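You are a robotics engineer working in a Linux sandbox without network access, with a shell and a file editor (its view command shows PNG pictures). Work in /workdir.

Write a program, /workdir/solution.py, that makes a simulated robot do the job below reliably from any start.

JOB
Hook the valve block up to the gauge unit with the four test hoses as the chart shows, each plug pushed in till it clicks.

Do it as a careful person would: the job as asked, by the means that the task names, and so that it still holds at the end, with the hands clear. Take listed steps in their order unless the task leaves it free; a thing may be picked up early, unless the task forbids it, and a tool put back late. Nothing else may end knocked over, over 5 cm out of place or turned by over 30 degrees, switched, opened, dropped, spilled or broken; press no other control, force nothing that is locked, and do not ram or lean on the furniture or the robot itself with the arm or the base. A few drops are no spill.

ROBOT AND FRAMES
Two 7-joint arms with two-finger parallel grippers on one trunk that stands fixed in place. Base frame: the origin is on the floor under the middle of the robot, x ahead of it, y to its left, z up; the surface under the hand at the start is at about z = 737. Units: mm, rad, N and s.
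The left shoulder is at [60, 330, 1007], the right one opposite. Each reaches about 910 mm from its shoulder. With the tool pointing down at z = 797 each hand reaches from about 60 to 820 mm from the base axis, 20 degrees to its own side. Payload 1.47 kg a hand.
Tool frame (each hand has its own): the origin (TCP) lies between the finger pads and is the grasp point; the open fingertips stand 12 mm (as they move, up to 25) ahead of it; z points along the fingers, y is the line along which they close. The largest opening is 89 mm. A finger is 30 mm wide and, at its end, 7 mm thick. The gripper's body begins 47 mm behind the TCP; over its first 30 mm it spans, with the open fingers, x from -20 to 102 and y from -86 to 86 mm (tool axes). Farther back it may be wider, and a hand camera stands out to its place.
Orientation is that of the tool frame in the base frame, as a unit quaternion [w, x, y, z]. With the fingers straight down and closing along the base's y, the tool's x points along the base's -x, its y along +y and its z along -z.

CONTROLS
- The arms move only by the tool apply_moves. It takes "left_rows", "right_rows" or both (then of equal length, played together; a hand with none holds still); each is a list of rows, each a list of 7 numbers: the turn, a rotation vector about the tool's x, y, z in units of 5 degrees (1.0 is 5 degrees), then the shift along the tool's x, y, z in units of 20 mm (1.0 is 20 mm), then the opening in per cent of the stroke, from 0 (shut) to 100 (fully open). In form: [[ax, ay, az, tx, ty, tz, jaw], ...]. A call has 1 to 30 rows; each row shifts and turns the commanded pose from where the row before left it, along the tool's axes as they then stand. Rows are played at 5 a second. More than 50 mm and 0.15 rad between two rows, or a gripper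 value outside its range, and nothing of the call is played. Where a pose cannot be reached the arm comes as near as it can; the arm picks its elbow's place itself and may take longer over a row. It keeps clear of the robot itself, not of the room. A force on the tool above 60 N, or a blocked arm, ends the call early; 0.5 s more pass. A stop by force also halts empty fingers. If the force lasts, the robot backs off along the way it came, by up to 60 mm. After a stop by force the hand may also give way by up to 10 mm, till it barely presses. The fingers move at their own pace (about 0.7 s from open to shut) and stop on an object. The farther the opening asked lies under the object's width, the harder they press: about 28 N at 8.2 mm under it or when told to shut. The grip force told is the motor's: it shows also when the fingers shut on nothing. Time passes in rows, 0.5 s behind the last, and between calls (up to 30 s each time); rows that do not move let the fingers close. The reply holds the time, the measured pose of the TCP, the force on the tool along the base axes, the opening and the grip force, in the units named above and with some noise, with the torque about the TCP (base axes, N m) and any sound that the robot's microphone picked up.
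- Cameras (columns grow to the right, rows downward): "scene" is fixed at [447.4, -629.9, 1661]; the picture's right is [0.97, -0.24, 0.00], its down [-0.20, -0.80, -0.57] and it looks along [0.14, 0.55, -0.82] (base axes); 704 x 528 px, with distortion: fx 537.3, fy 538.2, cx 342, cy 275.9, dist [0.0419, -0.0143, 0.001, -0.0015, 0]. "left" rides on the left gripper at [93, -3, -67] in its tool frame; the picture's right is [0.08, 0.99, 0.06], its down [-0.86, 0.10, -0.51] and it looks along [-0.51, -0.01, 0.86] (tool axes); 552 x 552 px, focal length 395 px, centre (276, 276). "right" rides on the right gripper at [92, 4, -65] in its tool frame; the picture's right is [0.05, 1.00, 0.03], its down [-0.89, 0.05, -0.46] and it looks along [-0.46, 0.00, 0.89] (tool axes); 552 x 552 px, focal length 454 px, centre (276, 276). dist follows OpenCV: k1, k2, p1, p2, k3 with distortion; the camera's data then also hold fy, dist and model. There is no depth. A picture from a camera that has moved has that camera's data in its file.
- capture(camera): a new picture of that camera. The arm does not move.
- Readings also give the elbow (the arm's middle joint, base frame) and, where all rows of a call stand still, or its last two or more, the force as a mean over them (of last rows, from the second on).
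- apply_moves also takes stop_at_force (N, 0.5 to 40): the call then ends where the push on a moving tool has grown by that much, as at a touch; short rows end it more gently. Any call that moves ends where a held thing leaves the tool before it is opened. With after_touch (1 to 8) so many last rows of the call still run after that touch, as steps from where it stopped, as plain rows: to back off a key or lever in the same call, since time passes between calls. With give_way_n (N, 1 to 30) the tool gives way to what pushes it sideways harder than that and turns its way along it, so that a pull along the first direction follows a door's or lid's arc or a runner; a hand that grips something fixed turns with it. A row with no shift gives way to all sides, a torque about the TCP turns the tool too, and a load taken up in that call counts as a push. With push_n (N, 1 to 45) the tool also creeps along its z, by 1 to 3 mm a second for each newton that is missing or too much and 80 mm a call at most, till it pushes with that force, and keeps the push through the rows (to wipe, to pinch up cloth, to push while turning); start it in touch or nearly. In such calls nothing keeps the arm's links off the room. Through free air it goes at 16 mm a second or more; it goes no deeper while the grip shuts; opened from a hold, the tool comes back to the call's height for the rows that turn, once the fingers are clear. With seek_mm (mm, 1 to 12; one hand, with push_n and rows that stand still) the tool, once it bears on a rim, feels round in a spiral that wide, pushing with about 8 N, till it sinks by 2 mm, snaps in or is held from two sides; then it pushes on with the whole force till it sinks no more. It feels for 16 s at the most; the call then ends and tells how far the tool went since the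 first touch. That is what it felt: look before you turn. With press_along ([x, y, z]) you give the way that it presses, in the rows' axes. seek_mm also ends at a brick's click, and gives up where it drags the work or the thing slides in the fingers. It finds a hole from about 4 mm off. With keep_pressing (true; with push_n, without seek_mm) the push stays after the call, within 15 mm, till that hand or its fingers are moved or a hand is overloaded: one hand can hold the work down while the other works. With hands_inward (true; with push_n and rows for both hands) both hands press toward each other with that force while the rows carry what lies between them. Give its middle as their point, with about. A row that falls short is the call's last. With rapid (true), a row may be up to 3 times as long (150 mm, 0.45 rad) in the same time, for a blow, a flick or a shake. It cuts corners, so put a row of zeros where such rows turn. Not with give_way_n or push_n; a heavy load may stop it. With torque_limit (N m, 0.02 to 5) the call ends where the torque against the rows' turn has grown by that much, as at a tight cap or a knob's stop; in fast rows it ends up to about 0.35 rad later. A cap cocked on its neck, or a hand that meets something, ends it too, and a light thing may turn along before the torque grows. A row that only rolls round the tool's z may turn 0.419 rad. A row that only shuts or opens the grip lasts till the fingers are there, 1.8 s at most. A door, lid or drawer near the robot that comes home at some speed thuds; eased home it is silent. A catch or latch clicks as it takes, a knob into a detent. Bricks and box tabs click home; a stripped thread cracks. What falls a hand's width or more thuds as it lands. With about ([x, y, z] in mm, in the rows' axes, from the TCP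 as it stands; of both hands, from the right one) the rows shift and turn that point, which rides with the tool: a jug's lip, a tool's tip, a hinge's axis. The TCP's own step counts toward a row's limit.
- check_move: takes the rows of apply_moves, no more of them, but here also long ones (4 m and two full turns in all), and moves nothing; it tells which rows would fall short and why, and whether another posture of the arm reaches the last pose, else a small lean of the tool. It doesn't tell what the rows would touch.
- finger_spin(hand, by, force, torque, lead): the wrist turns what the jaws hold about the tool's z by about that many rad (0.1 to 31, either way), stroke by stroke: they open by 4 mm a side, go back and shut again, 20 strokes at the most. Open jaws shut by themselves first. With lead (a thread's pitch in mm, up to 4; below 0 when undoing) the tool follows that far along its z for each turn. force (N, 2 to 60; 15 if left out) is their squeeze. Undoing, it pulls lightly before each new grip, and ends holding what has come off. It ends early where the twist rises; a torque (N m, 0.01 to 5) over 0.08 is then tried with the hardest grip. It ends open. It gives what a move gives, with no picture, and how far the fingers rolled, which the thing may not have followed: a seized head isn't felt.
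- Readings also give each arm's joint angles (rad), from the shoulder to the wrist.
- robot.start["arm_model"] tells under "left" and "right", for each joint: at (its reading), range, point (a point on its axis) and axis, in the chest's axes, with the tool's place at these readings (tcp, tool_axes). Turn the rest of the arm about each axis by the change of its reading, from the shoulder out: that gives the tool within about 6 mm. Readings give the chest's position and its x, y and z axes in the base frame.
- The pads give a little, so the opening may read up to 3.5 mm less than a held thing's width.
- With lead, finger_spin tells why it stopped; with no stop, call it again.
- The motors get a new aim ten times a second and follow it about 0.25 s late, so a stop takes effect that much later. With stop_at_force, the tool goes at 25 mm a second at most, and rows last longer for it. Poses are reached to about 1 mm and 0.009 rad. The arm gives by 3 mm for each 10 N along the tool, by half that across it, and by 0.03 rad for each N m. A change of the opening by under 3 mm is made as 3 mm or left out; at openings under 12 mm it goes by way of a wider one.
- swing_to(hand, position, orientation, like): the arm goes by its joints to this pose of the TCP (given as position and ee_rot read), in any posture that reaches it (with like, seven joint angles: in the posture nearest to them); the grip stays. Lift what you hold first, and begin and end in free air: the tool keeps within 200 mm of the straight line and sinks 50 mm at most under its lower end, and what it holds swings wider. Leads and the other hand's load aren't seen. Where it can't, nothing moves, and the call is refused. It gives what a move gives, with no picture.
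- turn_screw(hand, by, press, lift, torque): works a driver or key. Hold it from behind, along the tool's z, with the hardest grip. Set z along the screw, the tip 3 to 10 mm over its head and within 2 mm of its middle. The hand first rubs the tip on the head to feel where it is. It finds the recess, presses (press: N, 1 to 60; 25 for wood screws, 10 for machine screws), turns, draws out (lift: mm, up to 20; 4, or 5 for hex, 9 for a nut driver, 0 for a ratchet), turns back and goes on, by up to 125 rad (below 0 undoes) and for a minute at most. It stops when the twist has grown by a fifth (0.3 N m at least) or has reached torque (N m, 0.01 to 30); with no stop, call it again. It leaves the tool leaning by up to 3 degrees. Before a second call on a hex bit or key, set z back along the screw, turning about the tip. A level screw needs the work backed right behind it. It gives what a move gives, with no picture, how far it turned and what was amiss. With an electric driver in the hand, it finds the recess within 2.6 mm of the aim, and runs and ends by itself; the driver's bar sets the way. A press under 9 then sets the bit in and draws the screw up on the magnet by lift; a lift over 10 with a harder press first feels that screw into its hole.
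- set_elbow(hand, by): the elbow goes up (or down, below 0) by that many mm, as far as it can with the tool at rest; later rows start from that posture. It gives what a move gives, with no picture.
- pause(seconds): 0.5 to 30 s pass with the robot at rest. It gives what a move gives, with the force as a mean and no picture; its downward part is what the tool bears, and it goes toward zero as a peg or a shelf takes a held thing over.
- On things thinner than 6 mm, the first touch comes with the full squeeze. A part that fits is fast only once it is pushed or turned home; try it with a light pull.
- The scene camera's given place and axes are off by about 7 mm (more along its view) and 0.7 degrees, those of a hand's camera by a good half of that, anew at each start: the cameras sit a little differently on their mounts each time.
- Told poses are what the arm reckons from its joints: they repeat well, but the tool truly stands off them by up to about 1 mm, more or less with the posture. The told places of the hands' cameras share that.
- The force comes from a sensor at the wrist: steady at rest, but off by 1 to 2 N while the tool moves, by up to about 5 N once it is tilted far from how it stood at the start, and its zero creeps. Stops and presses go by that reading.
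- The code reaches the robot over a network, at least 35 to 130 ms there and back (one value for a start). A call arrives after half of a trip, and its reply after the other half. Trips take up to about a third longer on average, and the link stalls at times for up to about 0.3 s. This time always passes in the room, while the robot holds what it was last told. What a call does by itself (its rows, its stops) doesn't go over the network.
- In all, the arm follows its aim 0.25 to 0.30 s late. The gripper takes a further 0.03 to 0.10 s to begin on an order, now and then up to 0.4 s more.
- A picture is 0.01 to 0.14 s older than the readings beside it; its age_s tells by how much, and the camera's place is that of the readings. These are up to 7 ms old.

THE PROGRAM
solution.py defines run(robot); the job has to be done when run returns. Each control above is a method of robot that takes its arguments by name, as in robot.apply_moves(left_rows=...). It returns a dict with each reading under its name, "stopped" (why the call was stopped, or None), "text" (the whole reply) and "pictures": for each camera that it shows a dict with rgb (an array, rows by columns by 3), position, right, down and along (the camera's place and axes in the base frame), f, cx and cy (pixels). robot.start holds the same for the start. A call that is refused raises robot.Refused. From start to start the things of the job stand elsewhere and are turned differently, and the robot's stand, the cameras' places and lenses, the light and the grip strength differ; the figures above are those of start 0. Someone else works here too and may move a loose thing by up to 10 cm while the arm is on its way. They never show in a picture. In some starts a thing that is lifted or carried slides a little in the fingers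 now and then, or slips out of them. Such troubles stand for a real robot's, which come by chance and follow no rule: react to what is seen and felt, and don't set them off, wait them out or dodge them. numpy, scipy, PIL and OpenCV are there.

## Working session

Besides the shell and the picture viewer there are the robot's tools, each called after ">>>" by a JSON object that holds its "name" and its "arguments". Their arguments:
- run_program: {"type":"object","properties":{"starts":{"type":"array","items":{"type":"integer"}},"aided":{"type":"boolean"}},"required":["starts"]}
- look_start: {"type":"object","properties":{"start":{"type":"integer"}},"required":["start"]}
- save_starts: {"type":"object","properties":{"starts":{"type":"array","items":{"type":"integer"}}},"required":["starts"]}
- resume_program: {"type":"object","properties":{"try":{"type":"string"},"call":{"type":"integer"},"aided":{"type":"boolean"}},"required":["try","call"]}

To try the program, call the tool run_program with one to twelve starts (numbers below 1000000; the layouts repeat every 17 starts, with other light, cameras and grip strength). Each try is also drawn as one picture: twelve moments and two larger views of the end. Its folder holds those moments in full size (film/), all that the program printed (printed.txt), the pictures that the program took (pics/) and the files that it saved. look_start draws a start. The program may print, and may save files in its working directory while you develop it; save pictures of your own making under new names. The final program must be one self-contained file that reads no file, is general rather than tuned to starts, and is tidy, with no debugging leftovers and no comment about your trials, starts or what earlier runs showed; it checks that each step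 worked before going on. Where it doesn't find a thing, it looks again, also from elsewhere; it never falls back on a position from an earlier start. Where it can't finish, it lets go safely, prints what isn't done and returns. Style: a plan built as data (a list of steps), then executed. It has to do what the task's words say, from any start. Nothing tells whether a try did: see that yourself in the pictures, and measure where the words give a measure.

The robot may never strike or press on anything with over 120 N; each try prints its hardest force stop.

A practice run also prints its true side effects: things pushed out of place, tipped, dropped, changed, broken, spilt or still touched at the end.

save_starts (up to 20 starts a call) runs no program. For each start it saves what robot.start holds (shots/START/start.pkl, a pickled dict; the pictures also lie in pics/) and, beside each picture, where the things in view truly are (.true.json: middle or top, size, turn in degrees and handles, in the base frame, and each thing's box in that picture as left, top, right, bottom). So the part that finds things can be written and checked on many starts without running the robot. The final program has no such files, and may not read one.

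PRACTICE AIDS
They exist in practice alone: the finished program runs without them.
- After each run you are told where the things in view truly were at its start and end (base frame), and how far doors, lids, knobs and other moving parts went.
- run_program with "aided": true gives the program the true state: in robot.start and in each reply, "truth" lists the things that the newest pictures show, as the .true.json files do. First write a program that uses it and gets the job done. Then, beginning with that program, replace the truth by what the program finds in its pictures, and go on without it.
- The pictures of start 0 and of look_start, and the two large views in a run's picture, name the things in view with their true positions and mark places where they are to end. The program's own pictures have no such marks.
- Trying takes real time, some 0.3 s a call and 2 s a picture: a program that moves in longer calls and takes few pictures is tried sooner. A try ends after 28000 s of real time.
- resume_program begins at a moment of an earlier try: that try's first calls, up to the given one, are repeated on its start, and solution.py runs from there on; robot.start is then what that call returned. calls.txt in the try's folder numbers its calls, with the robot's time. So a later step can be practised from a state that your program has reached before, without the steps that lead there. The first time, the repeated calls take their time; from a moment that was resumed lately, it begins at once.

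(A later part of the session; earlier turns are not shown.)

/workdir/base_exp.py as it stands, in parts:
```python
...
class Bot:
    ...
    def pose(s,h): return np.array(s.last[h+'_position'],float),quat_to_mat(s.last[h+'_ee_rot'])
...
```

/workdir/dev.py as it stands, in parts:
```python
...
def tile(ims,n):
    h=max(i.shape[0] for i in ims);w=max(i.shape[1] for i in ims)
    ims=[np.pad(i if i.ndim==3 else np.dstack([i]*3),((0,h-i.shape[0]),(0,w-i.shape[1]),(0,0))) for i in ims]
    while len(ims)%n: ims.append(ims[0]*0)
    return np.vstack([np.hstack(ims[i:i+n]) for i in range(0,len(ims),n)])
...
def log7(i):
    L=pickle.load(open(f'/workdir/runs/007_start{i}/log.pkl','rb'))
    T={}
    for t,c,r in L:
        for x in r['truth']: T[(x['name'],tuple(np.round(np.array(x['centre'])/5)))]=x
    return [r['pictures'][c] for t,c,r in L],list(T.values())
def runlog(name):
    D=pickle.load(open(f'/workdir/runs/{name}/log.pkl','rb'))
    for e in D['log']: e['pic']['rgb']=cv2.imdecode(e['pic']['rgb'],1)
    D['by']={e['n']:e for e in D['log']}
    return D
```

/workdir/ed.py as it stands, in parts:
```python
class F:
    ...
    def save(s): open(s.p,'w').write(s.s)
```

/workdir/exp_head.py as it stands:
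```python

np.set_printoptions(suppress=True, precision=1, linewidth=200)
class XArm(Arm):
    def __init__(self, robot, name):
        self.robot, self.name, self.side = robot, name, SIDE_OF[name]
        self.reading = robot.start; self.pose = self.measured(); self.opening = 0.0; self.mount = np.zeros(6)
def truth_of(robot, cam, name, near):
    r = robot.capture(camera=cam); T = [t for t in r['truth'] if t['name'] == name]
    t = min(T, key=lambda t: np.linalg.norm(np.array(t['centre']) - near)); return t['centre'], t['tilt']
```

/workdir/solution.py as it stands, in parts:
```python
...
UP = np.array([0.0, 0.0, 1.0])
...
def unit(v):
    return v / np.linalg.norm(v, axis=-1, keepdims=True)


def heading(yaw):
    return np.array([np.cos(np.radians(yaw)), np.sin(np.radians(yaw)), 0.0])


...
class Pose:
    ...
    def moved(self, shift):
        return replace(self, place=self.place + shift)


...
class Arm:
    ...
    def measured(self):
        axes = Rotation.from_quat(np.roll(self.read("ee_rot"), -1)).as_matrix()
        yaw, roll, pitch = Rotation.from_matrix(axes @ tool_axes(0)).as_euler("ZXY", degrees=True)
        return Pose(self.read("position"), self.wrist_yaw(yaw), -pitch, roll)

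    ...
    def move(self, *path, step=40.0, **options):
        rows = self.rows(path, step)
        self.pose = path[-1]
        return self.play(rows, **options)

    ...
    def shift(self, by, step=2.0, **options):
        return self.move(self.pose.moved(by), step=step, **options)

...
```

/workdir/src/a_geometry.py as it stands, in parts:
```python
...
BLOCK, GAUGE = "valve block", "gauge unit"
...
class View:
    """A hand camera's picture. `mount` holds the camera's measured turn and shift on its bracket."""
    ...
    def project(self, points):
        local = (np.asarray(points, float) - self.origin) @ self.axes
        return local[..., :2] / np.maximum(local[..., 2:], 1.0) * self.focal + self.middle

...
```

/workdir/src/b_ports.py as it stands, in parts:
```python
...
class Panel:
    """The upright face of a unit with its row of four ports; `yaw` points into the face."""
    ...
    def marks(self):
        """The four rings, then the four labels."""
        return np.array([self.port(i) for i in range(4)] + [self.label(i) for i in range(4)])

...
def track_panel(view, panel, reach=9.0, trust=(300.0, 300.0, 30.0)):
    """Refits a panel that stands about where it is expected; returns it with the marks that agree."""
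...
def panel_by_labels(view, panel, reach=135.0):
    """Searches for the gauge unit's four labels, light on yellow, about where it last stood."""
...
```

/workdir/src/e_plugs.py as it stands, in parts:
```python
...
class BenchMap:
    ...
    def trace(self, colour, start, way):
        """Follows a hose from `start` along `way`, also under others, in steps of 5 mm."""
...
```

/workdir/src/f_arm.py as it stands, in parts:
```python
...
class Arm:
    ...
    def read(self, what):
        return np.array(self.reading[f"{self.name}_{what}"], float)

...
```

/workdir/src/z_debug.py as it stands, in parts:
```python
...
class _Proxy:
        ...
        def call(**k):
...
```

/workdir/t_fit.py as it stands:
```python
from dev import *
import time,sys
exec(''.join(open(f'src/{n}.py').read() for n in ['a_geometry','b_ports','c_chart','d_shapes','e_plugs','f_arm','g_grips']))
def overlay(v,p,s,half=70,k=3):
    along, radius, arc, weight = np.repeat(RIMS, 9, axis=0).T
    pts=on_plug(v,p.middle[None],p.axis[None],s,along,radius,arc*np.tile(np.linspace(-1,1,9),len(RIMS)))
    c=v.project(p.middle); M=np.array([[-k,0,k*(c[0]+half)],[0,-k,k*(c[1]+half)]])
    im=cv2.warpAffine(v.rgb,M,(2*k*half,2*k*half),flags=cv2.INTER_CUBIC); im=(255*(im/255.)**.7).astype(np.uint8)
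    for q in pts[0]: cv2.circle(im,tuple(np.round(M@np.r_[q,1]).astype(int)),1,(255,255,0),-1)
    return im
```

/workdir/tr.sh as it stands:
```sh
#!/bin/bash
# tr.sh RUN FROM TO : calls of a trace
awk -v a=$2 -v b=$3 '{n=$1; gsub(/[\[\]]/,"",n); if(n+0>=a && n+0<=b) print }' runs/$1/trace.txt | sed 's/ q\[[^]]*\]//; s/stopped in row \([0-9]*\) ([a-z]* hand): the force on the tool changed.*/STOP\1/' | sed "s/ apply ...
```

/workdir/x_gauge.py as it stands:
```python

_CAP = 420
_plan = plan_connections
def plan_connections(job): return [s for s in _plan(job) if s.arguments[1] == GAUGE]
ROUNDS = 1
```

```bash
cd /workdir
cat > t_push.py <<'E'
import re,sys,numpy as np
for run in sys.argv[1:]:
    L=open(f'runs/{run}/trace.txt').read().split('\n'); out=[]
    for i,l in enumerate(L):
        if '>> connect' in l: out.append('|'+l.split()[4][0]+l.split()[5][0]+l.split()[7][0])
        if '== push (' in l:
            F=[];j=i-1;N=''
            while ' n1 ' in L[j]:
                F.append(-float(re.search(r'F\[(-?[\d.]+)',L[j]).group(1)))
                m=re.search(r'L\[.*\]\[(.*)\]',L[j])
                if m and not N: v=eval(m.group(1)); N=f" B{v[0]:.0f}/N{v[2]:.0f}"
                j-=1
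            out.append(f"{'C' if 'True' in l else 'x'}{max(F or [0]):.0f}N d{float(l.split()[-1][:-1]):.0f}{N};")
    print(run,' '.join(out))
E
python3 t_push.py 015_start{1,2,4,7} 014_start{2,4,6,7} | cut -c1-330; grep -E "^\[" runs/015_start7/trace.txt | grep -E "sighted|gauge|push" | cut -c1-100
```

```text
015_start1 |wg0 C12N d13 B6/N22; |gg2 C12N d13 B6/N20; |rg1 C14N d13 B7/N22; |bg3 x11N d17 B5/N18; x11N d20 B5/N18; |bg3 |bg3
015_start2 |wg0 C19N d13 B7/N27; |rg1 x12N d2 B5/N24; C18N d14 B7/N24; |gg2 C14N d14 B7/N23; |bg3 x12N d1 B6/N21; x14N d15 B8/N21; C30N d18 B4/N22;
015_start4 |wg0 x10N d2 B7/N25; C18N d13 B8/N25; |rg1 C20N d12 B5/N24; |bg3 x18N d16 B7/N21; C36N d19 B7/N21; |gg2 x10N d2 B4/N22; C18N d12 B4/N22;
015_start7 |gg2 C20N d15 B6/N27; |wg0 C20N d14 B5/N29; |bg3 x18N d16 B8/N21; x18N d21 B7/N21; |rg1 |rg1 |rg1 x14N d2 B5/N28;
014_start2 |bv3 |bv3 C21N d13; |wv2 C20N d14; |rv0 x17N d2; C19N d13; |gv1 C18N d13; |wg0 |wg0 |wg0 |rg1 |rg1 |rg1 |gg2 |gg2 |gg2 |bg3 x6N d15; x0N d19; x12N d15; C25N d14; |rg1 |rg1 |rg1 |wg0 |wg0 |wg0 x6N d17; x-0N d20; |gg2 |gg2 |gg2 |rg1 |rg1 |rg1 |gg2 |gg2 |gg2 |wg0 |wg0 |wg0
014_start4 |gv1 C18N d14; |bv3 C20N d14; |rv0 C20N d13; |wv2 C21N d13; |wg0 x7N d16; x6N d22; |wg0 |wg0 |rg1 |rg1 |rg1 |bg3 x6N d16; x-1N d20; |bg3 |bg3 |gg2 |gg2 |gg2 C20N d15; |wg0 x7N d17; x8N d20; x8N d17; x8N d19; |wg0 |wg0 |bg3 C42N d13; |rg1 |rg1 |rg1 x10N d17; x10N d19; |wg0 |wg0 |wg0 |rg1 |rg1 |rg1
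014_start6 |bv3 C18N d14; |wv2 C17N d13; |gv1 C17N d13; |rv0 C15N d13; |wg0 x14N d16; C15N d12; |rg1 |rg1 |rg1 |bg3 x15N d16; C44N d22; |gg2 |gg2 |gg2 |rg1 |rg1 |rg1 C20N d14; |gg2 |gg2 |gg2 |gg2 |gg2 |gg2
014_start7 |bv3 C20N d13; |wv2 C21N d14; |gv1 C19N d13; |rv0 C20N d14; |gg2 |gg2 |gg2 |wg0 |wg0 |wg0 |bg3 |bg3 x7N d18; x8N d22; |bg3 x9N d17; x10N d23; |rg1 |rg1 |rg1 |wg0 |wg0 |wg0 |rg1 |rg1 |rg1 |gg2 |gg2 |gg2 |bg3 x8N d16; x9N d22; x8N d9; |bg3 |bg3 |wg0 |wg0 |wg0 C19N d16 B10/N30; |rg1 |rg1 |rg1 |bg3 |bg3 |bg3 |gg2 |gg2 |gg
[40] >> connect (# green gauge unit 2)
[62] == sighted Panel([ 687.6 -152.4  776.2] y7.5 s1.052)
[75] == push (True 15.02)
[81] >> connect (# white gauge unit 0)
[117] == sighted Panel([ 688.6 -152.6  776. ] y7.9 s1.052)
[130] == push (True 13.94)
[136] >> connect (# blue gauge unit 3)
[157] == sighted Panel([ 688.5 -152.5  776. ] y7.9 s1.052)
[171] == push (False 16.18)
[186] == push (False 21.28)
[191] == push_by_shoulder True
[198] >> connect (# red gauge unit 1)
[220] !! connect StepFailed('the gauge unit has moved')
[223] >> connect (# red gauge unit 1)
[223] >> find_gauge (#)
[238] !! follow_gauge StepFailed("the gauge unit's ports are not where they were")
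[238] !! insert StepFailed("the gauge unit's ports are not where they were")
[238] !! connect StepFailed("the gauge unit's ports are not where they were")
[242] >> connect (# red gauge unit 1)
[242] >> find_gauge (#)
[266] == sighted Panel([ 697.4 -153.6  776.1] y10.9 s1.052)
[273] == push (False 1.76)
[275] == sighted Panel([ 697.4 -153.6  776.1] y10.9 s1.052)
[290] !! push RuntimeError('dev time cap')
```

```bash
cd /workdir && ./tr.sh 015_start1 185 197 | cut -c1-130; grep -n "push_n" runs/013_start7/solution.py; cat > exp1.py <<'E'

def run(robot):
    L, R = XArm(robot, 'left'), XArm(robot, 'right')
    inward = heading(-3.2)
    zero = L.read('force'); top = L.pose
    def show(t): print(t, round(L.reading['time_s'],1), L.read('position'), L.read('force') - zero, L.measured().angles, L.reading['stopped'], [l[:160] for l in L.reading['text'].split('\n') if not l.startswith(('left_','right_','chest','time'))])
    L.shift(-25 * UP, step=3.0, stop_at_force=5.0); show('touch')
    homeward = unit((np.array([60,330,0]) - L.pose.place) * [1, 1, 0])
    down = unit(0.1 * homeward - UP)
    for n in (20, 35, 45, 45, 45):
        f = L.read('force') - zero
        lack = (0.15 * f[2] * inward - f) * [1, 1, 0]
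        p = L.pose.moved(-0.35 * lack)
        L.move(p, p, p, push_n=n, press_along=(down @ L.pose.axes).tolist(), keep_pressing=True); show(n)
    R.move(R.pose, R.pose, R.pose); L.reading = R.reading; show('R')
    L.shift(-30 * down, step=15); show('up30')
    L.shift(-30 * down, step=15); show('up60')
    L.shift(-30 * down, step=15); show('up90')
E
cat src/[a-g]_*.py exp_head.py exp1.py > solution.py
```

```text
  185 t283 r n7 [608.8 -392.2 824.1] F[-0.6 -0.1 -0.3] w15.0 e1173
[185] == brace_poses (Pose([ 685.4 -302.9  919.7] [125. -62.   0.]) Pose([ 684.4 -288.8  919.7] [135. -62.   0.]) Pose([ 685.2 -27
  186 check every row is in reach
  187 t288 l n20 [687.2 -300.9 934.4] F[1.7 -0.3 -2.0] w0.0 e1053
  188 t290 l n9 [688.0 -301.3 920.5] F[2.3 -0.1 -1.2] w0.0 e1043 STOP9
  189 t292 l n2 [686.8 -301.2 920.1] F[2.5 -0.1 6.9] w0.0 e1045
  190 t292 l n2 [686.5 -300.9 919.8] F[3.9 -1.6 13.6] w0.0 e1046
  191 t293 l n1 [686.2 -300.4 919.7] F[4.6 -3.2 18.5] w0.0 e1046
  192 t294 l n1 [686.2 -300.4 919.7] F[4.9 -1.7 18.5] w0.0 e1046
  193 pic right
[193] == in_hand Plug(blue [-4.9 -0.1 20.2] ax[-99.   0.  14.] s0.82)
[193] == sighted Panel([ 669.2 -281.8  790. ] y-3.2 s1.053)
[193] == sits_well True
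  194 t296 r n4 [617.4 -393.5 809.1] F[-0.6 0.0 -0.3] w15.0 e1163 L[686.2 -300.4 919.7][5.0 -1.4 18.6]
  195 t297 r n1 [617.8 -392.0 809.5] F[-0.7 -0.1 -0.2] w15.0 e1163 L[686.2 -300.4 919.7][5.0 -1.7 18.5]
  196 t298 r n1 [620.6 -392.8 809.5] F[-0.7 -0.1 0.0] w15.0 e1162 L[686.2 -300.4 919.7][5.2 -1.9 18.5]
  197 t299 r n1 [623.3 -392.9 809.1] F[-2.0 -0.2 -0.5] w15.0 e1161 L[686.1 -300.4 919.7][4.7 -1.5 18.7]
1306:                    arm.move(*[braced] * 4, step=1.0, push_n=32.0, keep_pressing=True, press_along=(-UP @ pose.axes).tolist())
```

>>> {"name": "resume_program", "arguments": {"try": "015_start1", "call": 187}}

```text
start 1: the program ran to its end; ended at 303 s after 10 calls; force stops 0; side effects: th blue hose b is still touched; picture: runs/016_start1/film.png
truly, at the start (base frame, mm): red gauge hose middle [586.0, -240.0, 749.0]; red hose plug middle [554.0, 34.0, 753.0], turned 95.0 degrees; red hose plug middle [608.0, -516.0, 753.0], turned 95.0 degrees; green gauge hose middle [426.0, -183.0, 748.0]; green hose plug middle [419.0, 69.0, 753.0], turned -3.0 degrees; green hose plug middle [369.0, -445.0, 753.0], turned 89.0 degrees; white gauge hose middle [618.0, -107.0, 748.0]; white hose plug middle [576.0, 141.0, 753.0], turned 116.0 degrees; white hose plug middle [641.0, -374.0, 753.0], turned 107.0 degrees; blue gauge hose middle [590.0, -209.0, 750.0]; blue hose plug middle [604.0, 26.0, 753.0], turned -68.0 degrees; blue hose plug middle [510.0, -452.0, 753.0], turned 40.0 degrees; gauge unit middle [717.0, -285.0, 820.0], turned -93.0 degrees
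truly, at the end (base frame, mm): red gauge hose middle [560.0, -199.0, 762.0]; red hose plug middle [538.0, 25.0, 753.0], turned 12.0 degrees; red hose plug middle [662.0, -244.0, 789.0], turned -124.0 degrees; green gauge hose middle [475.0, -180.0, 756.0]; green hose plug middle [419.0, 70.0, 753.0], turned 79.0 degrees; green hose plug middle [656.0, -319.0, 789.0], turned -121.0 degrees; white gauge hose middle [603.0, -82.0, 760.0]; white hose plug middle [576.0, 141.0, 753.0], turned 96.0 degrees; white hose plug middle [666.0, -168.0, 789.0], turned 149.0 degrees; blue gauge hose middle [590.0, -210.0, 758.0]; blue hose plug middle [604.0, 26.0, 753.0], turned -109.0 degrees; blue hose plug middle [628.0, -394.0, 803.0], turned 40.0 degrees; gauge unit middle [717.0, -285.0, 820.0], turned -93.0 degrees
truly, parts that move: bag sealer time dial turns from 0 (shut) to 120 (open) degrees: -0 at the start, -0 to -0 on the way, -0 at the end; bag sealer arm turns from -24 (shut) to 0 (open) degrees: -24 at the start, -24 to -24 on the way, -24 at the end
touch 290.5 [ 687.9 -301.1  920.5] [0.4 0.2 0.8] [125.3 -62.4  -0.2] stopped in row 9 (left hand): the force on the tool changed by as much as was asked; the commanded pose now lies on the row's line, as far along as the tool got ["left joints allow a turn about the tool's z of: [2.967, -4.014]", "stopped in row 9 (left hand): the force on the tool changed by as much as was asked; the commanded pose now lies on the row's line, as far along as the tool got"]
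20 291.7 [ 686.8 -300.5  920.2] [-2.4  2.5 13.4] [125.4 -63.1  -0.1] None ["left joints allow a turn about the tool's z of: [2.967, -4.014]"]
35 293.5 [ 686.3 -300.1  919.6] [ 1.  -0.5  2.2] [125.1 -65.2  -0.3] stopped in row 3 (left hand): the arm was blocked; the commanded pose is now the measured one ["left joints allow a turn about the tool's z of: [3.142, -4.189]", 'stops so far: 1', 'stopped in row 3 (left hand): the arm was blocked; the commanded pose is now the measured one']
45 294.7 [ 686.9 -300.5  919.2] [-1.8  0.4 14.7] [125.2 -66.6  -0.5] None ["left joints allow a turn about the tool's z of: [3.142, -4.189]", 'stops so far: 1']
45 296.4 [ 687.1 -300.   918.7] [-0.3  0.3  3.1] [125.3 -68.4  -0.7] stopped in row 3 (left hand): the arm was blocked; the commanded pose is now the measured one ["left joints allow a turn about the tool's z of: [3.142, -4.363]", 'stops so far: 2', 'stopped in row 3 (left hand): the arm was blocked; the commanded pose is now the measured one']
45 297.6 [ 687.3 -299.6  918.4] [-3.6  2.5 15.6] [125.6 -69.7  -0.8] None ["left joints allow a turn about the tool's z of: [3.142, -4.363]", 'stops so far: 2']
R 299.6 [ 687.7 -299.6  918. ] [-7.8  3.5 28.2] [125.6 -71.   -0.9] None ["right joints allow a turn about the tool's z of: [6.109, -0.524]", 'stops so far: 2']
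up30 300.6 [ 687.9 -299.9  918.4] [ 1.3 -0.6  4.5] [125.5 -68.7  -0.7] None ["left joints allow a turn about the tool's z of: [3.142, -4.363]", 'stops so far: 2']
up60 301.6 [ 688.8 -301.7  944.4] [0.6 0.  0.1] [125.4 -68.2  -0.8] None ["left joints allow a turn about the tool's z of: [3.142, -4.189]", 'stops so far: 2']
up90 302.7 [ 690.9 -304.2  974.1] [ 0.5  0.2 -0.1] [125.4 -68.3  -0.7] None ["left joints allow a turn about the tool's z of: [3.142, -4.189]", 'stops so far: 2']
```

```bash
cd /workdir
cat > t_tr.py <<'E'
from dev import *
import sys
D=runlog(sys.argv[1])
for n in map(int,sys.argv[2:]):
    e=D['by'][min(D['by'],key=lambda k:abs(k-n))]
    print(e['n'],[(t['name'][:8],t['centre'],t.get('yaw'),t.get('tilt')) for t in e['truth'] if t['name']=='gauge unit' or 'plug' in t['name'] and t['centre'][2]>765], e['reading']['left_position'])
E
python3 t_tr.py 015_start1 184 193 206; python3 t_tr.py 015_start2 171 180 202 223;  python3 t_tr.py 015_start7 148 157 172 200; ./tr.sh 015_start7 150 186 | grep -v '^\[' | cut -c1-120
```

```text
184 [('red hose', [662.0, -244.0, 789.0], -98.0, 90), ('green ho', [656.0, -319.0, 789.0], -115.0, 91), ('white ho', [666.0, -168.0, 789.0], 158.0, 90), ('blue hos', [599.0, -317.0, 875.0], 151.0, 90), ('gauge un', [717.0, -285.0, 820.0], -93.0, 0)] [422.1, 330.8, 1096.5]
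193 [('red hose', [662.0, -244.0, 789.0], -116.0, 90), ('green ho', [656.0, -319.0, 789.0], -120.0, 91), ('white ho', [666.0, -168.0, 789.0], 153.0, 90), ('blue hos', [628.0, -393.0, 804.0], 42.0, 90), ('gauge un', [717.0, -285.0, 820.0], -93.0, 0)] [422.1, 330.9, 1096.5]
206 [('red hose', [665.0, -245.0, 789.0], -129.0, 90), ('green ho', [662.0, -321.0, 789.0], -120.0, 91), ('white ho', [667.0, -170.0, 789.0], 150.0, 90), ('blue hos', [657.0, -396.0, 790.0], 9.0, 88), ('gauge un', [721.0, -284.0, 820.0], -91.0, 0)] [687.4, -299.2, 919.7]
171 [('red hose', [708.0, -115.0, 786.0], 105.0, 90), ('green ho', [724.0, -181.0, 786.0], 101.0, 90), ('white ho', [691.0, -48.0, 786.0], 110.0, 91), ('blue hos', [666.0, -195.0, 871.0], -132.0, 91), ('gauge un', [767.0, -136.0, 814.0], -76.0, 0)] [420.4, 330.2, 1128.4]
180 [('red hose', [708.0, -115.0, 786.0], 109.0, 90), ('green ho', [724.0, -181.0, 786.0], 103.0, 90), ('white ho', [691.0, -48.0, 786.0], 111.0, 91), ('blue hos', [717.0, -254.0, 800.0], -99.0, 90), ('gauge un', [767.0, -136.0, 814.0], -76.0, 0)] [420.5, 330.3, 1128.3]
202 [('red hose', [712.0, -115.0, 786.0], 114.0, 91), ('green ho', [732.0, -181.0, 786.0], 108.0, 90), ('white ho', [692.0, -49.0, 786.0], 114.0, 91), ('blue hos', [746.0, -247.0, 787.0], 69.0, 87), ('gauge un', [772.0, -133.0, 814.0], -73.0, 0)] [770.7, -162.0, 906.7]
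223 [('red hose', [713.0, -116.0, 786.0], 116.0, 91), ('green ho', [732.0, -181.0, 786.0], 109.0, 90), ('white ho', [693.0, -50.0, 786.0], 114.0, 91), ('blue hos', [752.0, -247.0, 786.0], 115.0, 91), ('gauge un', [772.0, -133.0, 814.0], -73.0, 0)] [420.6, 330.5, 1129.4]
148 [('green ho', [685.0, -191.0, 776.0], 148.0, 91), ('white ho', [663.0, -41.0, 777.0], 31.0, 89), ('blue hos', [625.0, -200.0, 863.0], -170.0, 91), ('gauge un', [737.0, -146.0, 808.0], -82.0, 0)] [420.0, 330.4, 1044.9]
157 [('green ho', [685.0, -191.0, 776.0], 152.0, 91), ('white ho', [663.0, -41.0, 777.0], 59.0, 89), ('blue hos', [668.0, -270.0, 793.0], -24.0, 90), ('gauge un', [737.0, -146.0, 808.0], -82.0, 0)] [420.0, 330.4, 1044.9]
172 [('green ho', [690.0, -191.0, 776.0], 156.0, 91), ('white ho', [665.0, -42.0, 776.0], 90.0, 90), ('blue hos', [699.0, -267.0, 777.0], 2.0, 89), ('gauge un', [741.0, -145.0, 808.0], -80.0, 0)] [760.7, -190.0, 907.1]
201 [('green ho', [695.0, -193.0, 776.0], 160.0, 91), ('white ho', [666.0, -44.0, 776.0], 105.0, 90), ('blue hos', [707.0, -267.0, 777.0], 58.0, 89), ('gauge un', [745.0, -145.0, 808.0], -79.0, 0)] [420.1, 330.5, 1043.7]
  150 check every row is in reach
  151 t226 l n18 [759.3 -193.0 920.7] F[-0.1 0.4 0.3] w0.0 e1062
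  152 t228 l n9 [759.8 -192.8 907.4] F[-0.1 0.0 1.1] w0.0 e1056 STOP8
  153 t229 l n2 [759.4 -192.7 907.3] F[0.7 0.4 8.8] w0.0 e1058
  154 t230 l n2 [758.9 -192.7 907.1] F[3.1 -0.2 15.9] w0.0 e1060
  155 t231 l n1 [758.8 -192.5 907.0] F[1.5 1.0 21.1] w0.0 e1061
  156 t232 l n1 [758.6 -192.5 907.0] F[7.4 -1.4 20.8] w0.0 e1063
  157 pic right
  158 t234 r n4 [657.8 -271.8 798.3] F[-0.9 -0.1 -0.3] w14.7 e1222 L[758.6 -192.5 907.0][7.5 -1.4 20.7]
  159 t234 r n1 [657.5 -271.8 797.5] F[-0.2 -0.2 -0.5] w14.7 e1222 L[758.6 -192.5 907.0][7.3 -1.4 21.0]
  160 t235 r n1 [660.5 -271.2 797.5] F[-0.2 0.2 -0.4] w14.7 e1220 L[758.6 -192.5 907.0][7.2 -1.1 20.9]
  161 t236 r n1 [663.3 -270.8 797.5] F[-0.5 0.2 -0.7] w14.7 e1218 L[758.5 -192.5 907.0][7.0 -0.9 20.9]
  162 t237 r n1 [665.0 -270.8 796.9] F[-3.4 -1.0 -0.3] w14.7 e1217 L[758.5 -192.5 907.0][7.5 -1.4 20.8]
  163 t238 r n1 [666.1 -270.7 796.6] F[-6.8 -0.8 0.7] w14.7 e1215 L[758.5 -192.5 907.0][7.6 -1.3 20.6]
  164 t239 r n1 [669.0 -270.1 796.9] F[-6.9 -1.4 -0.2] w14.7 e1213 L[758.5 -192.5 907.0][7.5 -1.4 20.5]
  165 t240 r n1 [669.6 -270.2 797.0] F[-10.5 -1.4 1.1] w14.7 e1213 L[758.5 -192.5 907.0][8.3 -1.7 20.5]
  166 t240 r n1 [670.5 -270.0 797.1] F[-14.1 -2.0 1.5] w14.7 e1212 L[758.5 -192.5 907.0][8.2 -1.9 20.3]
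  167 t241 r n1 [672.6 -269.9 797.0] F[-17.7 -3.2 2.8] w14.7 e1211 L[758.8 -192.2 907.0][7.9 -1.4 20.1]
  168 t242 r n1 [674.5 -269.8 797.3] F[-16.2 -3.0 0.0] w14.7 e1209 L[759.2 -191.3 907.2][8.5 -0.2 20.7]
  169 t243 r n1 [677.0 -269.6 797.4] F[-18.0 -2.9 0.4] w14.7 e1207 L[759.9 -190.7 907.0][8.0 0.1 20.5]
  170 t244 r n1 [679.7 -269.3 797.5] F[-15.9 -2.8 -1.6] w14.7 e1205 L[760.7 -190.0 907.1][8.0 0.8 20.7]
  171 t245 r n1 [679.6 -269.4 797.3] F[1.7 0.8 -4.1] w14.7 e1206 L[760.7 -190.0 907.1][7.9 0.6 20.8]
  172 pic right
  173 t247 r n3 [678.9 -270.1 798.3] F[-0.2 -0.1 0.1] w21.6 e1207 L[760.7 -190.0 907.1][8.2 0.7 20.4]
  174 t248 r n3 [653.2 -273.4 797.2] F[-0.1 0.1 -0.1] w21.6 e1223 L[760.7 -190.0 907.1][8.3 0.4 20.5]
  175 t249 r n3 [654.1 -273.1 796.4] F[-0.5 0.4 -0.2] w7.1 e1222 L[760.7 -190.0 907.1][8.1 1.0 20.7]
  176 t250 r n1 [656.5 -273.0 797.1] F[-0.5 -0.6 -0.8] w7.1 e1221 L[760.7 -190.0 907.1][7.3 1.2 20.9]
  177 t251 r n1 [657.8 -272.6 795.8] F[-4.3 0.0 0.8] w7.1 e1219 L[760.7 -190.0 907.1][8.4 0.5 20.4]
  178 t252 r n1 [658.1 -272.6 795.3] F[-8.1 -0.4 0.0] w7.1 e1218 L[760.7 -190.0 907.1][8.8 0.5 20.5]
  179 t252 r n1 [658.3 -272.5 794.3] F[-13.7 -1.9 2.0] w7.1 e1216 L[760.7 -190.0 907.1][8.9 0.0 20.1]
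  180 t253 r n1 [658.5 -272.5 794.4] F[-18.2 -2.4 3.1] w7.1 e1215 L[760.7 -190.0 907.1][9.2 0.0 19.8]
  181 t254 r n1 [662.2 -272.8 794.5] F[-16.5 -3.0 0.7] w7.1 e1213 L[760.5 -189.5 907.1][7.6 1.4 20.7]
  182 t255 r n1 [664.8 -273.2 795.2] F[-16.3 -3.6 -0.2] w7.1 e1212 L[760.2 -189.4 907.1][6.8 1.9 20.6]
  183 t256 r n1 [667.6 -273.4 795.5] F[-17.0 -3.6 1.5] w7.1 e1210 L[760.5 -189.3 907.1][7.1 2.0 20.6]
  184 t257 r n1 [670.3 -273.2 795.9] F[-16.1 -4.4 0.5] w7.1 e1208 L[760.6 -189.1 907.1][8.0 1.9 20.8]
  185 t258 r n1 [672.9 -273.7 796.1] F[-16.3 -3.4 -0.6] w7.1 e1207 L[760.4 -189.0 907.1][7.1 2.9 21.0]
  186 t258 r n1 [672.2 -274.1 796.4] F[-0.9 -0.3 -0.3] w7.1 e1208 L[760.5 -189.0 907.1][6.7 3.1 21.3]
```

```bash
cd /workdir && cat > exp1.py <<'E'

def state(robot):
    r = robot.capture(camera='right'); return [(t['name'][:5], t['centre'], t['tilt']) for t in r['truth'] if t['name'] in ('blue hose plug','green hose plug','gauge unit') and t['centre'][2] > 765]
def run(robot):
    L, R = XArm(robot, 'left'), XArm(robot, 'right')
    R.opening = 7.5
    inward = heading(R.pose.yaw + 1)
    def show(t): print(t, round(R.reading['time_s'],1), R.read('position'), R.read('force'), R.reading['left_position'], R.reading['left_force'], R.reading.get('heard'), R.reading['stopped'])
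    print(state(robot))
    for step in (12, 17, 24):
        home = R.pose
        R.shift(-8 * inward, step=8); show('back')
        way = inward + 0.1 * UP
        R.move(R.pose.moved(step * inward), R.pose.moved(2 * step * inward + 2 * UP), home.moved(12 * inward + UP), step=50); show(step)
        print(state(robot))
        if R.reading.get('heard'): break
        R.move(R.measured().moved(-3 * inward))
E
cat src/[a-g]_*.py exp_head.py exp1.py > solution.py
```

```text
(no output)
```

>>> {"name": "resume_program", "arguments": {"try": "015_start7", "call": 175, "aided": true}}

```text
start 7: the program ran to its end; ended at 260 s after 12 calls; force stops 0; side effects: th unit is still touched; th blue hose is still touched; picture: runs/017_start7/film.png
truly, at the start (base frame, mm): red gauge hose middle [533.0, 67.0, 735.0]; red hose plug middle [526.0, 334.0, 740.0], turned 84.0 degrees; red hose plug middle [637.0, -175.0, 740.0], turned 67.0 degrees; green gauge hose middle [364.0, 35.0, 735.0]; green hose plug middle [326.0, 308.0, 740.0], turned 85.0 degrees; green hose plug middle [415.0, -237.0, 740.0], turned 101.0 degrees; white gauge hose middle [637.0, -59.0, 735.0]; white hose plug middle [615.0, 210.0, 740.0], turned 73.0 degrees; white hose plug middle [675.0, -326.0, 740.0], turned 123.0 degrees; blue gauge hose middle [516.0, -61.0, 735.0]; blue hose plug middle [441.0, 206.0, 740.0], turned 106.0 degrees; blue hose plug middle [596.0, -326.0, 740.0], turned 106.0 degrees
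truly, at the end (base frame, mm): red gauge hose middle [533.0, 67.0, 735.0]; red hose plug middle [526.0, 334.0, 740.0], turned 84.0 degrees; red hose plug middle [632.0, -176.0, 740.0], turned 98.0 degrees; green gauge hose middle [496.0, -54.0, 743.0]; green hose plug middle [348.0, 169.0, 740.0], turned 96.0 degrees; green hose plug middle [708.0, -192.0, 776.0], turned 166.0 degrees; white gauge hose middle [622.0, -15.0, 745.0]; white hose plug middle [606.0, 206.0, 741.0], turned 26.0 degrees; blue gauge hose middle [552.0, -103.0, 741.0]; blue hose plug middle [456.0, 153.0, 740.0], turned 105.0 degrees; blue hose plug middle [726.0, -265.0, 777.0], turned 100.0 degrees; gauge unit middle [754.0, -141.0, 808.0], turned -76.0 degrees; bag sealer time dial middle [662.0, -525.0, 925.0], turned to 60.0 degrees (shut 0.0, open 120.0)
truly, parts that move: bag sealer time dial turns from 0 (shut) to 120 (open) degrees: 60 at the start, 60 to 60 on the way, 60 at the end; bag sealer arm turns from -24 (shut) to 0 (open) degrees: -24 at the start, -24 to -24 on the way, -24 at the end
[('green', [690.0, -191.0, 776.0], 91), ('blue ', [699.0, -267.0, 777.0], 89), ('gauge', [741.0, -145.0, 808.0], 0)]
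back 250.1 [ 646.9 -275.1  797.4] [0.7 0.4 0.2] [760.5, -190.2, 906.9] [8.6, 0.5, 20.6] None None
12 251.4 [ 658.6 -272.8  794. ] [-13.5  -2.1   1.1] [760.4, -190.2, 906.9] [8.2, 0.5, 20.2] None None
[('green', [690.0, -191.0, 776.0], 91), ('blue ', [699.0, -267.0, 775.0], 93), ('gauge', [741.0, -145.0, 808.0], 0)]
back 254.7 [ 648.1 -275.1  794.4] [-0.6 -0.1  0.1] [760.4, -190.2, 906.9] [8.2, 0.9, 20.8] None None
17 256.7 [ 667.6 -272.   795.2] [ 0.7 -0.8  0.2] [760.5, -189.1, 906.9] [6.4, 2.6, 21.3] None None
[('green', [698.0, -192.0, 776.0], 91), ('blue ', [710.0, -266.0, 776.0], 91), ('gauge', [746.0, -143.0, 808.0], 0)]
back 258.7 [ 656.9 -273.9  795.4] [ 1.1 -0.3 -0.2] [760.5, -189.1, 906.9] [6.4, 2.5, 21.2] None None
24 259.9 [ 677.5 -272.1  796.7] [ 2.9 -1.2 -0.4] [760.4, -189.5, 906.9] [5.9, 2.4, 21.4] snap None
[('green', [708.0, -192.0, 776.0], 91), ('blue ', [726.0, -265.0, 777.0], 90), ('gauge', [754.0, -141.0, 808.0], 0)]
```

```bash
cd /workdir; cat > exp1.py <<'E'

def run(robot):
    L, R = XArm(robot, 'left'), XArm(robot, 'right')
    top = L.pose
    def show(t): print(t, round(L.reading['time_s'],1), L.read('position'), L.read('force') - zero, L.measured().angles, L.read('elbow'), L.read('joint angles'), (L.reading['stopped'] or '')[:60])
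    homeward = unit((np.array([60,330,0]) - L.pose.place) * [1, 1, 0])
    down = unit(0.1 * homeward - UP)
    for by in (0, -15, -15, -15, -15):
        if by:
            L.reading = robot.set_elbow(hand='left', by=by)
        zero = L.read('force')
        L.shift(-13 * UP + 24 * down, step=8); L.move(L.pose); show(by)
        L.move(top, top, step=15)
    print(L.reading['text'][-200:])
E
cat src/[a-g]_*.py exp_head.py exp1.py > solution.py
```

```text
(no output)
```

>>> {"name": "resume_program", "arguments": {"try": "015_start1", "call": 187}}

```text
start 1: the program ran to its end; ended at 313 s after 19 calls; force stops 0; side effects: th blue hose b is still touched; picture: runs/018_start1/film.png
truly, at the start (base frame, mm): red gauge hose middle [586.0, -240.0, 749.0]; red hose plug middle [554.0, 34.0, 753.0], turned 95.0 degrees; red hose plug middle [608.0, -516.0, 753.0], turned 95.0 degrees; green gauge hose middle [426.0, -183.0, 748.0]; green hose plug middle [419.0, 69.0, 753.0], turned -3.0 degrees; green hose plug middle [369.0, -445.0, 753.0], turned 89.0 degrees; white gauge hose middle [618.0, -107.0, 748.0]; white hose plug middle [576.0, 141.0, 753.0], turned 116.0 degrees; white hose plug middle [641.0, -374.0, 753.0], turned 107.0 degrees; blue gauge hose middle [590.0, -209.0, 750.0]; blue hose plug middle [604.0, 26.0, 753.0], turned -68.0 degrees; blue hose plug middle [510.0, -452.0, 753.0], turned 40.0 degrees; gauge unit middle [717.0, -285.0, 820.0], turned -93.0 degrees
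truly, at the end (base frame, mm): red gauge hose middle [560.0, -199.0, 762.0]; red hose plug middle [538.0, 25.0, 753.0], turned 12.0 degrees; red hose plug middle [662.0, -244.0, 789.0], turned -127.0 degrees; green gauge hose middle [475.0, -180.0, 756.0]; green hose plug middle [419.0, 70.0, 753.0], turned 79.0 degrees; green hose plug middle [656.0, -319.0, 789.0], turned -121.0 degrees; white gauge hose middle [603.0, -82.0, 760.0]; white hose plug middle [576.0, 141.0, 753.0], turned 96.0 degrees; white hose plug middle [666.0, -168.0, 789.0], turned 145.0 degrees; blue gauge hose middle [590.0, -210.0, 758.0]; blue hose plug middle [604.0, 26.0, 753.0], turned -109.0 degrees; blue hose plug middle [628.0, -393.0, 804.0], turned 42.0 degrees; gauge unit middle [717.0, -285.0, 820.0], turned -93.0 degrees
0 290.6 [ 687.5 -300.9  920.1] [-3.9  3.1 17.2] [125.3 -63.7  -0.2] [ 265.   117.1 1043. ] [ 0.8  1.3  0.1  0.7  0.8  0.1 -0.9] 
-15 295.8 [ 686.9 -301.6  919.9] [-2.3  3.5 17.5] [125.2 -63.7  -0.4] [ 251.1  104.  1034. ] [ 0.9  1.3 -0.4  0.6  1.3  0.3 -1.1] 
-15 301.0 [ 686.6 -301.6  920.1] [-2.1  5.4 20.8] [125.3 -63.5  -0.6] [ 243.    95.9 1025. ] [ 1.   1.4 -0.8  0.6  1.7  0.4 -1.1] 
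-15 306.1 [ 686.8 -300.9  919.9] [-2.5  3.5 23.5] [125.3 -63.5  -0.4] [ 232.2   86.9 1011.9] [ 1.1  1.5 -1.3  0.7  2.1  0.5 -1. ] 
-15 311.1 [ 685.9 -301.7  920. ] [-2.7  1.6 23.4] [125.4 -63.7  -0.3] [227.   83.  999.2] [ 1.2  1.6 -1.5  0.7  2.3  0.6 -0.9] 
ight_elbow: [196.0, -536.0, 1173.0]
left joints allow a turn about the tool's z of: [2.443, -4.014]
chest position: [-0.1, -0.2, 1007.1]
chest axes: [[1.0, 0.0, 0.0], [0.0, 1.0, 0.0], [0.0, 0.0, 1.0]]
```

```bash
cd /workdir; for a in "015_start2 96 110" "015_start2 180 191" "015_start7 266 284"; do ./tr.sh $a | grep -v "sits_well\|pic" | sed 's/ e1.*//' | cut -c1-110; echo; done; python3 t_tr.py 015_start2 96 103 180 188 | cut -c1-330
```

```text
[96] == in_hand Plug(red [-6.1  0.6 20.8] ax[-99.  -0.  17.] s0.84)
[96] == sighted Panel([ 719.8 -146.7  786.5] y12.8 s0.954)
  97 t137 r n4 [668.3 -123.2 805.9] F[-0.2 -0.3 -0.4] w13.3
  98 t138 r n1 [671.6 -122.6 805.3] F[-0.3 -0.3 -0.6] w13.3
  99 t138 r n1 [673.8 -122.2 806.0] F[-1.5 -0.6 0.3] w13.3
  100 t139 r n1 [674.0 -122.1 806.2] F[-11.6 -3.5 5.1] w13.3
  101 t140 r n1 [672.6 -122.1 805.1] F[-0.5 -0.5 -0.5] w13.3
[101] == push (False 1.66)
  102 t141 r n3 [659.3 -124.8 820.6] F[-0.3 -0.3 -0.4] w13.3
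[103] == in_hand Plug(red [-5.9  0.1 21. ] ax[-99.  -1.  17.] s0.85)
[103] == sighted Panel([ 719.4 -146.5  786.6] y12.8 s0.954)
  104 t143 r n3 [668.7 -122.0 807.1] F[-0.3 -0.3 -0.3] w13.3
  105 t143 r n1 [668.5 -123.1 807.4] F[-0.1 -0.5 -0.3] w13.3
  106 t144 r n1 [671.1 -121.5 807.9] F[-0.3 -0.4 -0.4] w13.3
  107 t145 r n1 [673.7 -121.8 807.4] F[-1.7 -1.3 -1.1] w13.3
  108 t146 r n1 [675.4 -121.6 806.8] F[-4.9 -2.8 -0.2] w13.3
  109 t146 r n1 [676.4 -121.4 806.7] F[-9.4 -3.4 1.3] w13.3
  110 t147 r n1 [678.8 -120.9 806.9] F[-8.1 -3.3 -0.4] w13.3

[180] == in_hand Plug(blue [-5.1  0.3 20.6] ax[-99.  -0.  15.] s0.85)
[180] == sighted Panel([ 724.3 -146.1  786.2] y14.1 s0.954)
  181 t250 r n4 [707.1 -256.9 804.8] F[-0.2 -0.4 -0.4] w13.3
  182 t251 r n1 [708.0 -256.4 806.3] F[-0.2 -0.4 -0.4] w13.3
  183 t252 r n1 [709.3 -256.1 806.0] F[-0.2 -0.4 -0.5] w13.3
  184 t253 r n1 [712.1 -255.5 806.4] F[-2.9 -0.7 1.0] w13.3
  185 t254 r n1 [712.4 -255.4 806.8] F[-11.5 -2.0 3.4] w13.3
  186 t254 r n1 [711.6 -255.9 806.2] F[-0.2 -0.2 -0.5] w13.3
[186] == push (False 1.38)
  187 t255 r n3 [698.3 -259.2 820.1] F[0.1 -0.3 -0.5] w13.3
[188] == in_hand Plug(blue [-4.8 -0.1 21. ] ax[-99.   0.  16.] s0.87)
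[188] == sighted Panel([ 724.5 -146.4  786.4] y14.1 s0.954)
  189 t257 r n3 [707.6 -256.8 807.1] F[-0.2 -0.5 -0.6] w13.3
  190 t258 r n1 [707.5 -256.7 807.2] F[-0.2 -0.5 -0.5] w13.3
  191 t259 r n1 [710.3 -256.1 807.4] F[-0.2 -0.4 -0.4] w13.3

[266] == in_hand Plug(red [-4.9 -1.  18.2] ax[-97.  -1.  23.] s0.67)
[266] == sighted Panel([ 697.4 -153.6  776.1] y10.9 s1.052)
  267 t400 r n4 [643.5 -123.7 793.2] F[-0.4 -0.4 -0.3] w14.7
  268 t400 r n1 [644.3 -124.0 792.8] F[-0.8 -0.4 -0.3] w14.7
  269 t402 r n1 [646.5 -123.4 792.0] F[-0.4 0.3 -0.1] w14.7
  270 t402 r n1 [648.4 -122.7 792.3] F[-2.4 -0.9 0.2] w14.7
  271 t403 r n1 [648.5 -122.3 791.2] F[-8.3 -1.8 0.5] w14.7
  272 t404 r n1 [648.5 -122.1 790.4] F[-14.2 -3.1 2.0] w14.7
  273 t406 r n1 [647.8 -122.0 789.0] F[-0.3 -0.5 -0.2] w14.7
[273] == push (False 1.76)
  274 t407 r n3 [634.3 -126.0 806.6] F[-0.3 -0.5 -0.4] w14.7
[275] == in_hand Plug(red [-5.1 -0.7 20.2] ax[-97.  -2.  23.] s0.67)
[275] == sighted Panel([ 697.4 -153.6  776.1] y10.9 s1.052)
  276 t408 r n3 [642.9 -124.4 794.8] F[-0.3 -0.2 -0.3] w14.7
  277 t409 r n1 [643.1 -124.8 796.3] F[-0.3 -0.2 -0.3] w14.7
  278 t410 r n1 [645.5 -123.4 796.4] F[-0.3 -0.5 -0.1] w14.7
  279 t411 r n1 [648.3 -122.9 795.5] F[-0.9 -0.5 -0.6] w14.7
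  280 t412 r n1 [650.1 -123.9 794.8] F[-2.8 -2.2 -1.5] w14.7
  281 t413 r n1 [652.2 -124.2 794.8] F[-5.3 -3.1 -0.6] w14.7
  282 t414 r n1 [654.1 -123.8 794.8] F[-6.4 -2.5 -0.1] w14.7
  283 t414 r n1 [656.2 -123.4 794.7] F[-9.3 -3.2 0.5] w14.7
  284 t415 r n1 [656.9 -123.2 795.1] F[-13.1 -4.8 2.0] w14.7

96 [('red hose', [679.0, -121.0, 800.0], 98.0, 90), ('white ho', [688.0, -48.0, 786.0], 102.0, 90), ('gauge un', [762.0, -137.0, 814.0], -77.0, 0)] [421.3, 330.8, 1129.6]
103 [('red hose', [679.0, -120.0, 800.0], 98.0, 90), ('white ho', [688.0, -48.0, 786.0], 104.0, 90), ('gauge un', [762.0, -137.0, 814.0], -77.0, 0)] [762.8, -63.9, 906.8]
180 [('red hose', [708.0, -115.0, 786.0], 109.0, 90), ('green ho', [724.0, -181.0, 786.0], 103.0, 90), ('white ho', [691.0, -48.0, 786.0], 111.0, 91), ('blue hos', [717.0, -254.0, 800.0], -99.0, 90), ('gauge un', [767.0, -136.0, 814.0], -76.0, 0)] [420.5, 330.3, 1128.3]
188 [('red hose', [708.0, -115.0, 786.0], 110.0, 90), ('green ho', [724.0, -181.0, 786.0], 104.0, 90), ('white ho', [691.0, -48.0, 786.0], 111.0, 91), ('blue hos', [717.0, -255.0, 799.0], 78.0, 89), ('gauge un', [767.0, -136.0, 814.0], -76.0, 0)] [768.3, -164.2, 906.7]
```

```bash
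cd /workdir && cat > t_lab.py <<'E'
from t_fit import *
def true_panel(D,n,s):
    for k in sorted(D['by'],key=lambda k:abs(k-n)):
        for t in D['by'][k]['truth']:
            if t['name']=='gauge unit':
                y=t['yaw']+90; P=Panel(**D['panels'][GAUGE]); m=np.array(t['centre'])-45.5*s*heading(y); m[2]=P.middle[2]
                return Panel(GAUGE,m,y,s)
if __name__=='__main__':
  ims=[]
  for run,ns in (('015_start7',(225,238)),('015_start1',(240,242)),('013_start2',(383,)),('013_start6',(347,))):
    D=runlog(run); P=Panel(**D['panels'][GAUGE])
    for n in ns:
        e=D['by'][n]; v=View(e['pic'],e['mount']); T=true_panel(D,n,P.scale); im=v.rgb.copy()
        for q in v.project(T.marks()): cv2.circle(im,tuple(np.round(q).astype(int)),2,(255,0,255),-1)
        p=panel_by_labels(v,P); print(run,n,T.middle,T.yaw,p and (p.middle,p.yaw),list(track_panel(v,T,14.0,(30,.1,2))[1]))
        ims.append(cv2.resize(im[::-1,::-1],None,fx=.8,fy=.8,interpolation=cv2.INTER_AREA))
  save('a',tile(ims,3))
E
python3 t_lab.py
```

```text
015_start7 225 [ 698.   -154.14  776.09] 11.0 (array([ 694.88, -153.61,  776.09]), np.float64(10.941303816810477)) [1, 4, 5, 6, 7]
015_start7 238 [ 698.   -154.14  776.09] 11.0 None []
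015_start1 240 [ 576.9  -374.28  789.96] -23.0 None []
015_start1 242 [ 576.9  -374.28  789.96] -23.0 None [4, 6]
013_start2 383 [ 727.75 -144.4   785.88] 18.0 None [4, 7]
013_start6 347 [ 632.99 -106.24  782.49] -16.0 None []
```

View /workdir/v/a.png

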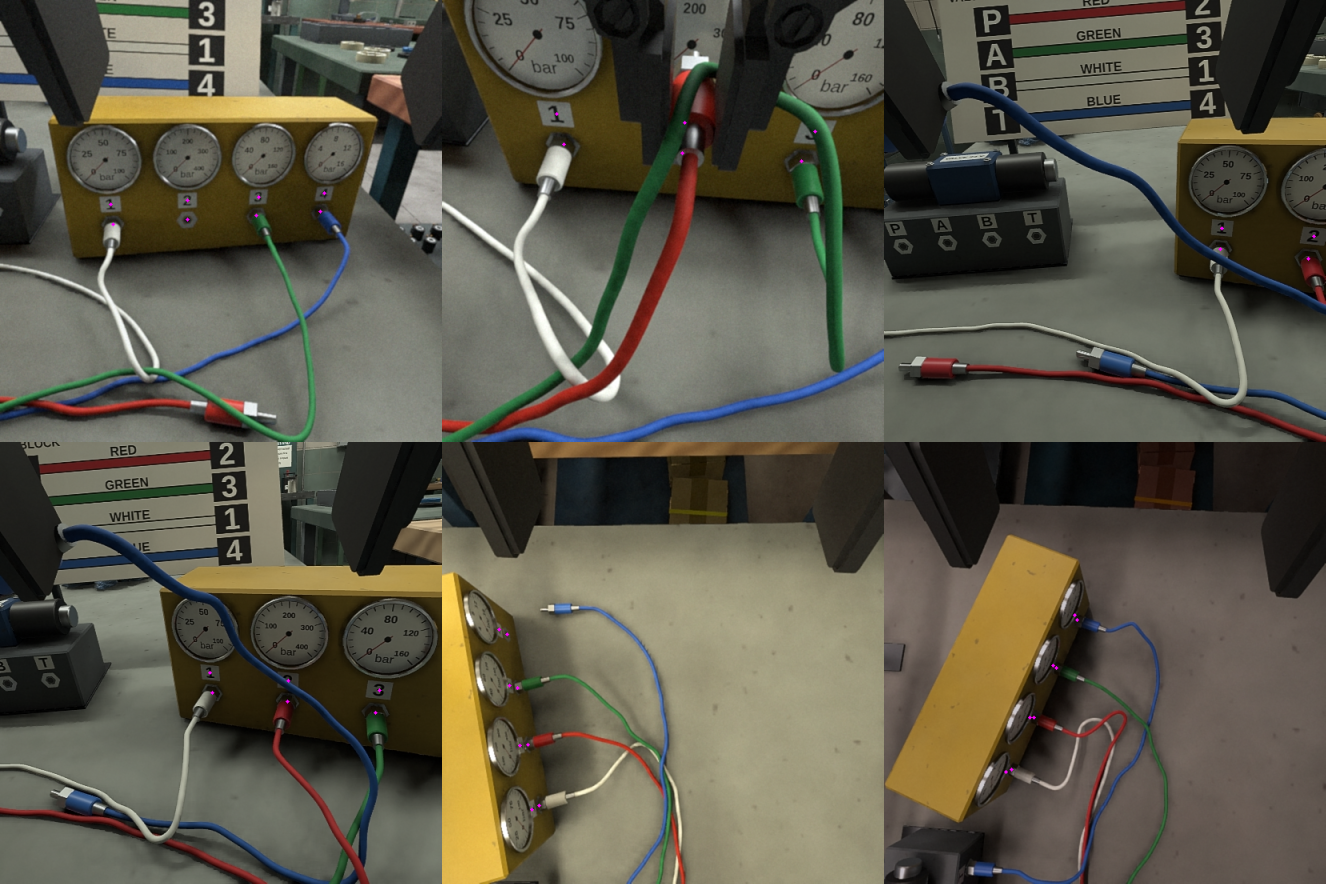

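```bash
cd /workdir && python3 -c "
from dev import *
ims=[]
for i,k in ((14,4),(14,1),(16,3)):
    P,T=log7(i); ims.append(cv2.resize(P[k]['rgb'][::-1,::-1],None,fx=.85,fy=.85,interpolation=cv2.INTER_AREA))
ims.append(cv2.resize(log7(16)[0][5]['rgb'],None,fx=.85,fy=.85,interpolation=cv2.INTER_AREA))
for i in (14,16): print([(t['name'][:7],t['centre'],t['tilt']) for t in log7(i)[1] if 'white' in t['name'] or 'unit' in t['name']])
save('a',tile(ims,2))"
```

```text
Traceback (most recent call last):
  File "<string>", line 7, in <module>
    for i in (14,16): print([(t['name'][:7],t['centre'],t['tilt']) for t in log7(i)[1] if 'white' in t['name'] or 'unit' in t['name']])
                                                        ~^^^^^^^^
KeyError: 'tilt'
```

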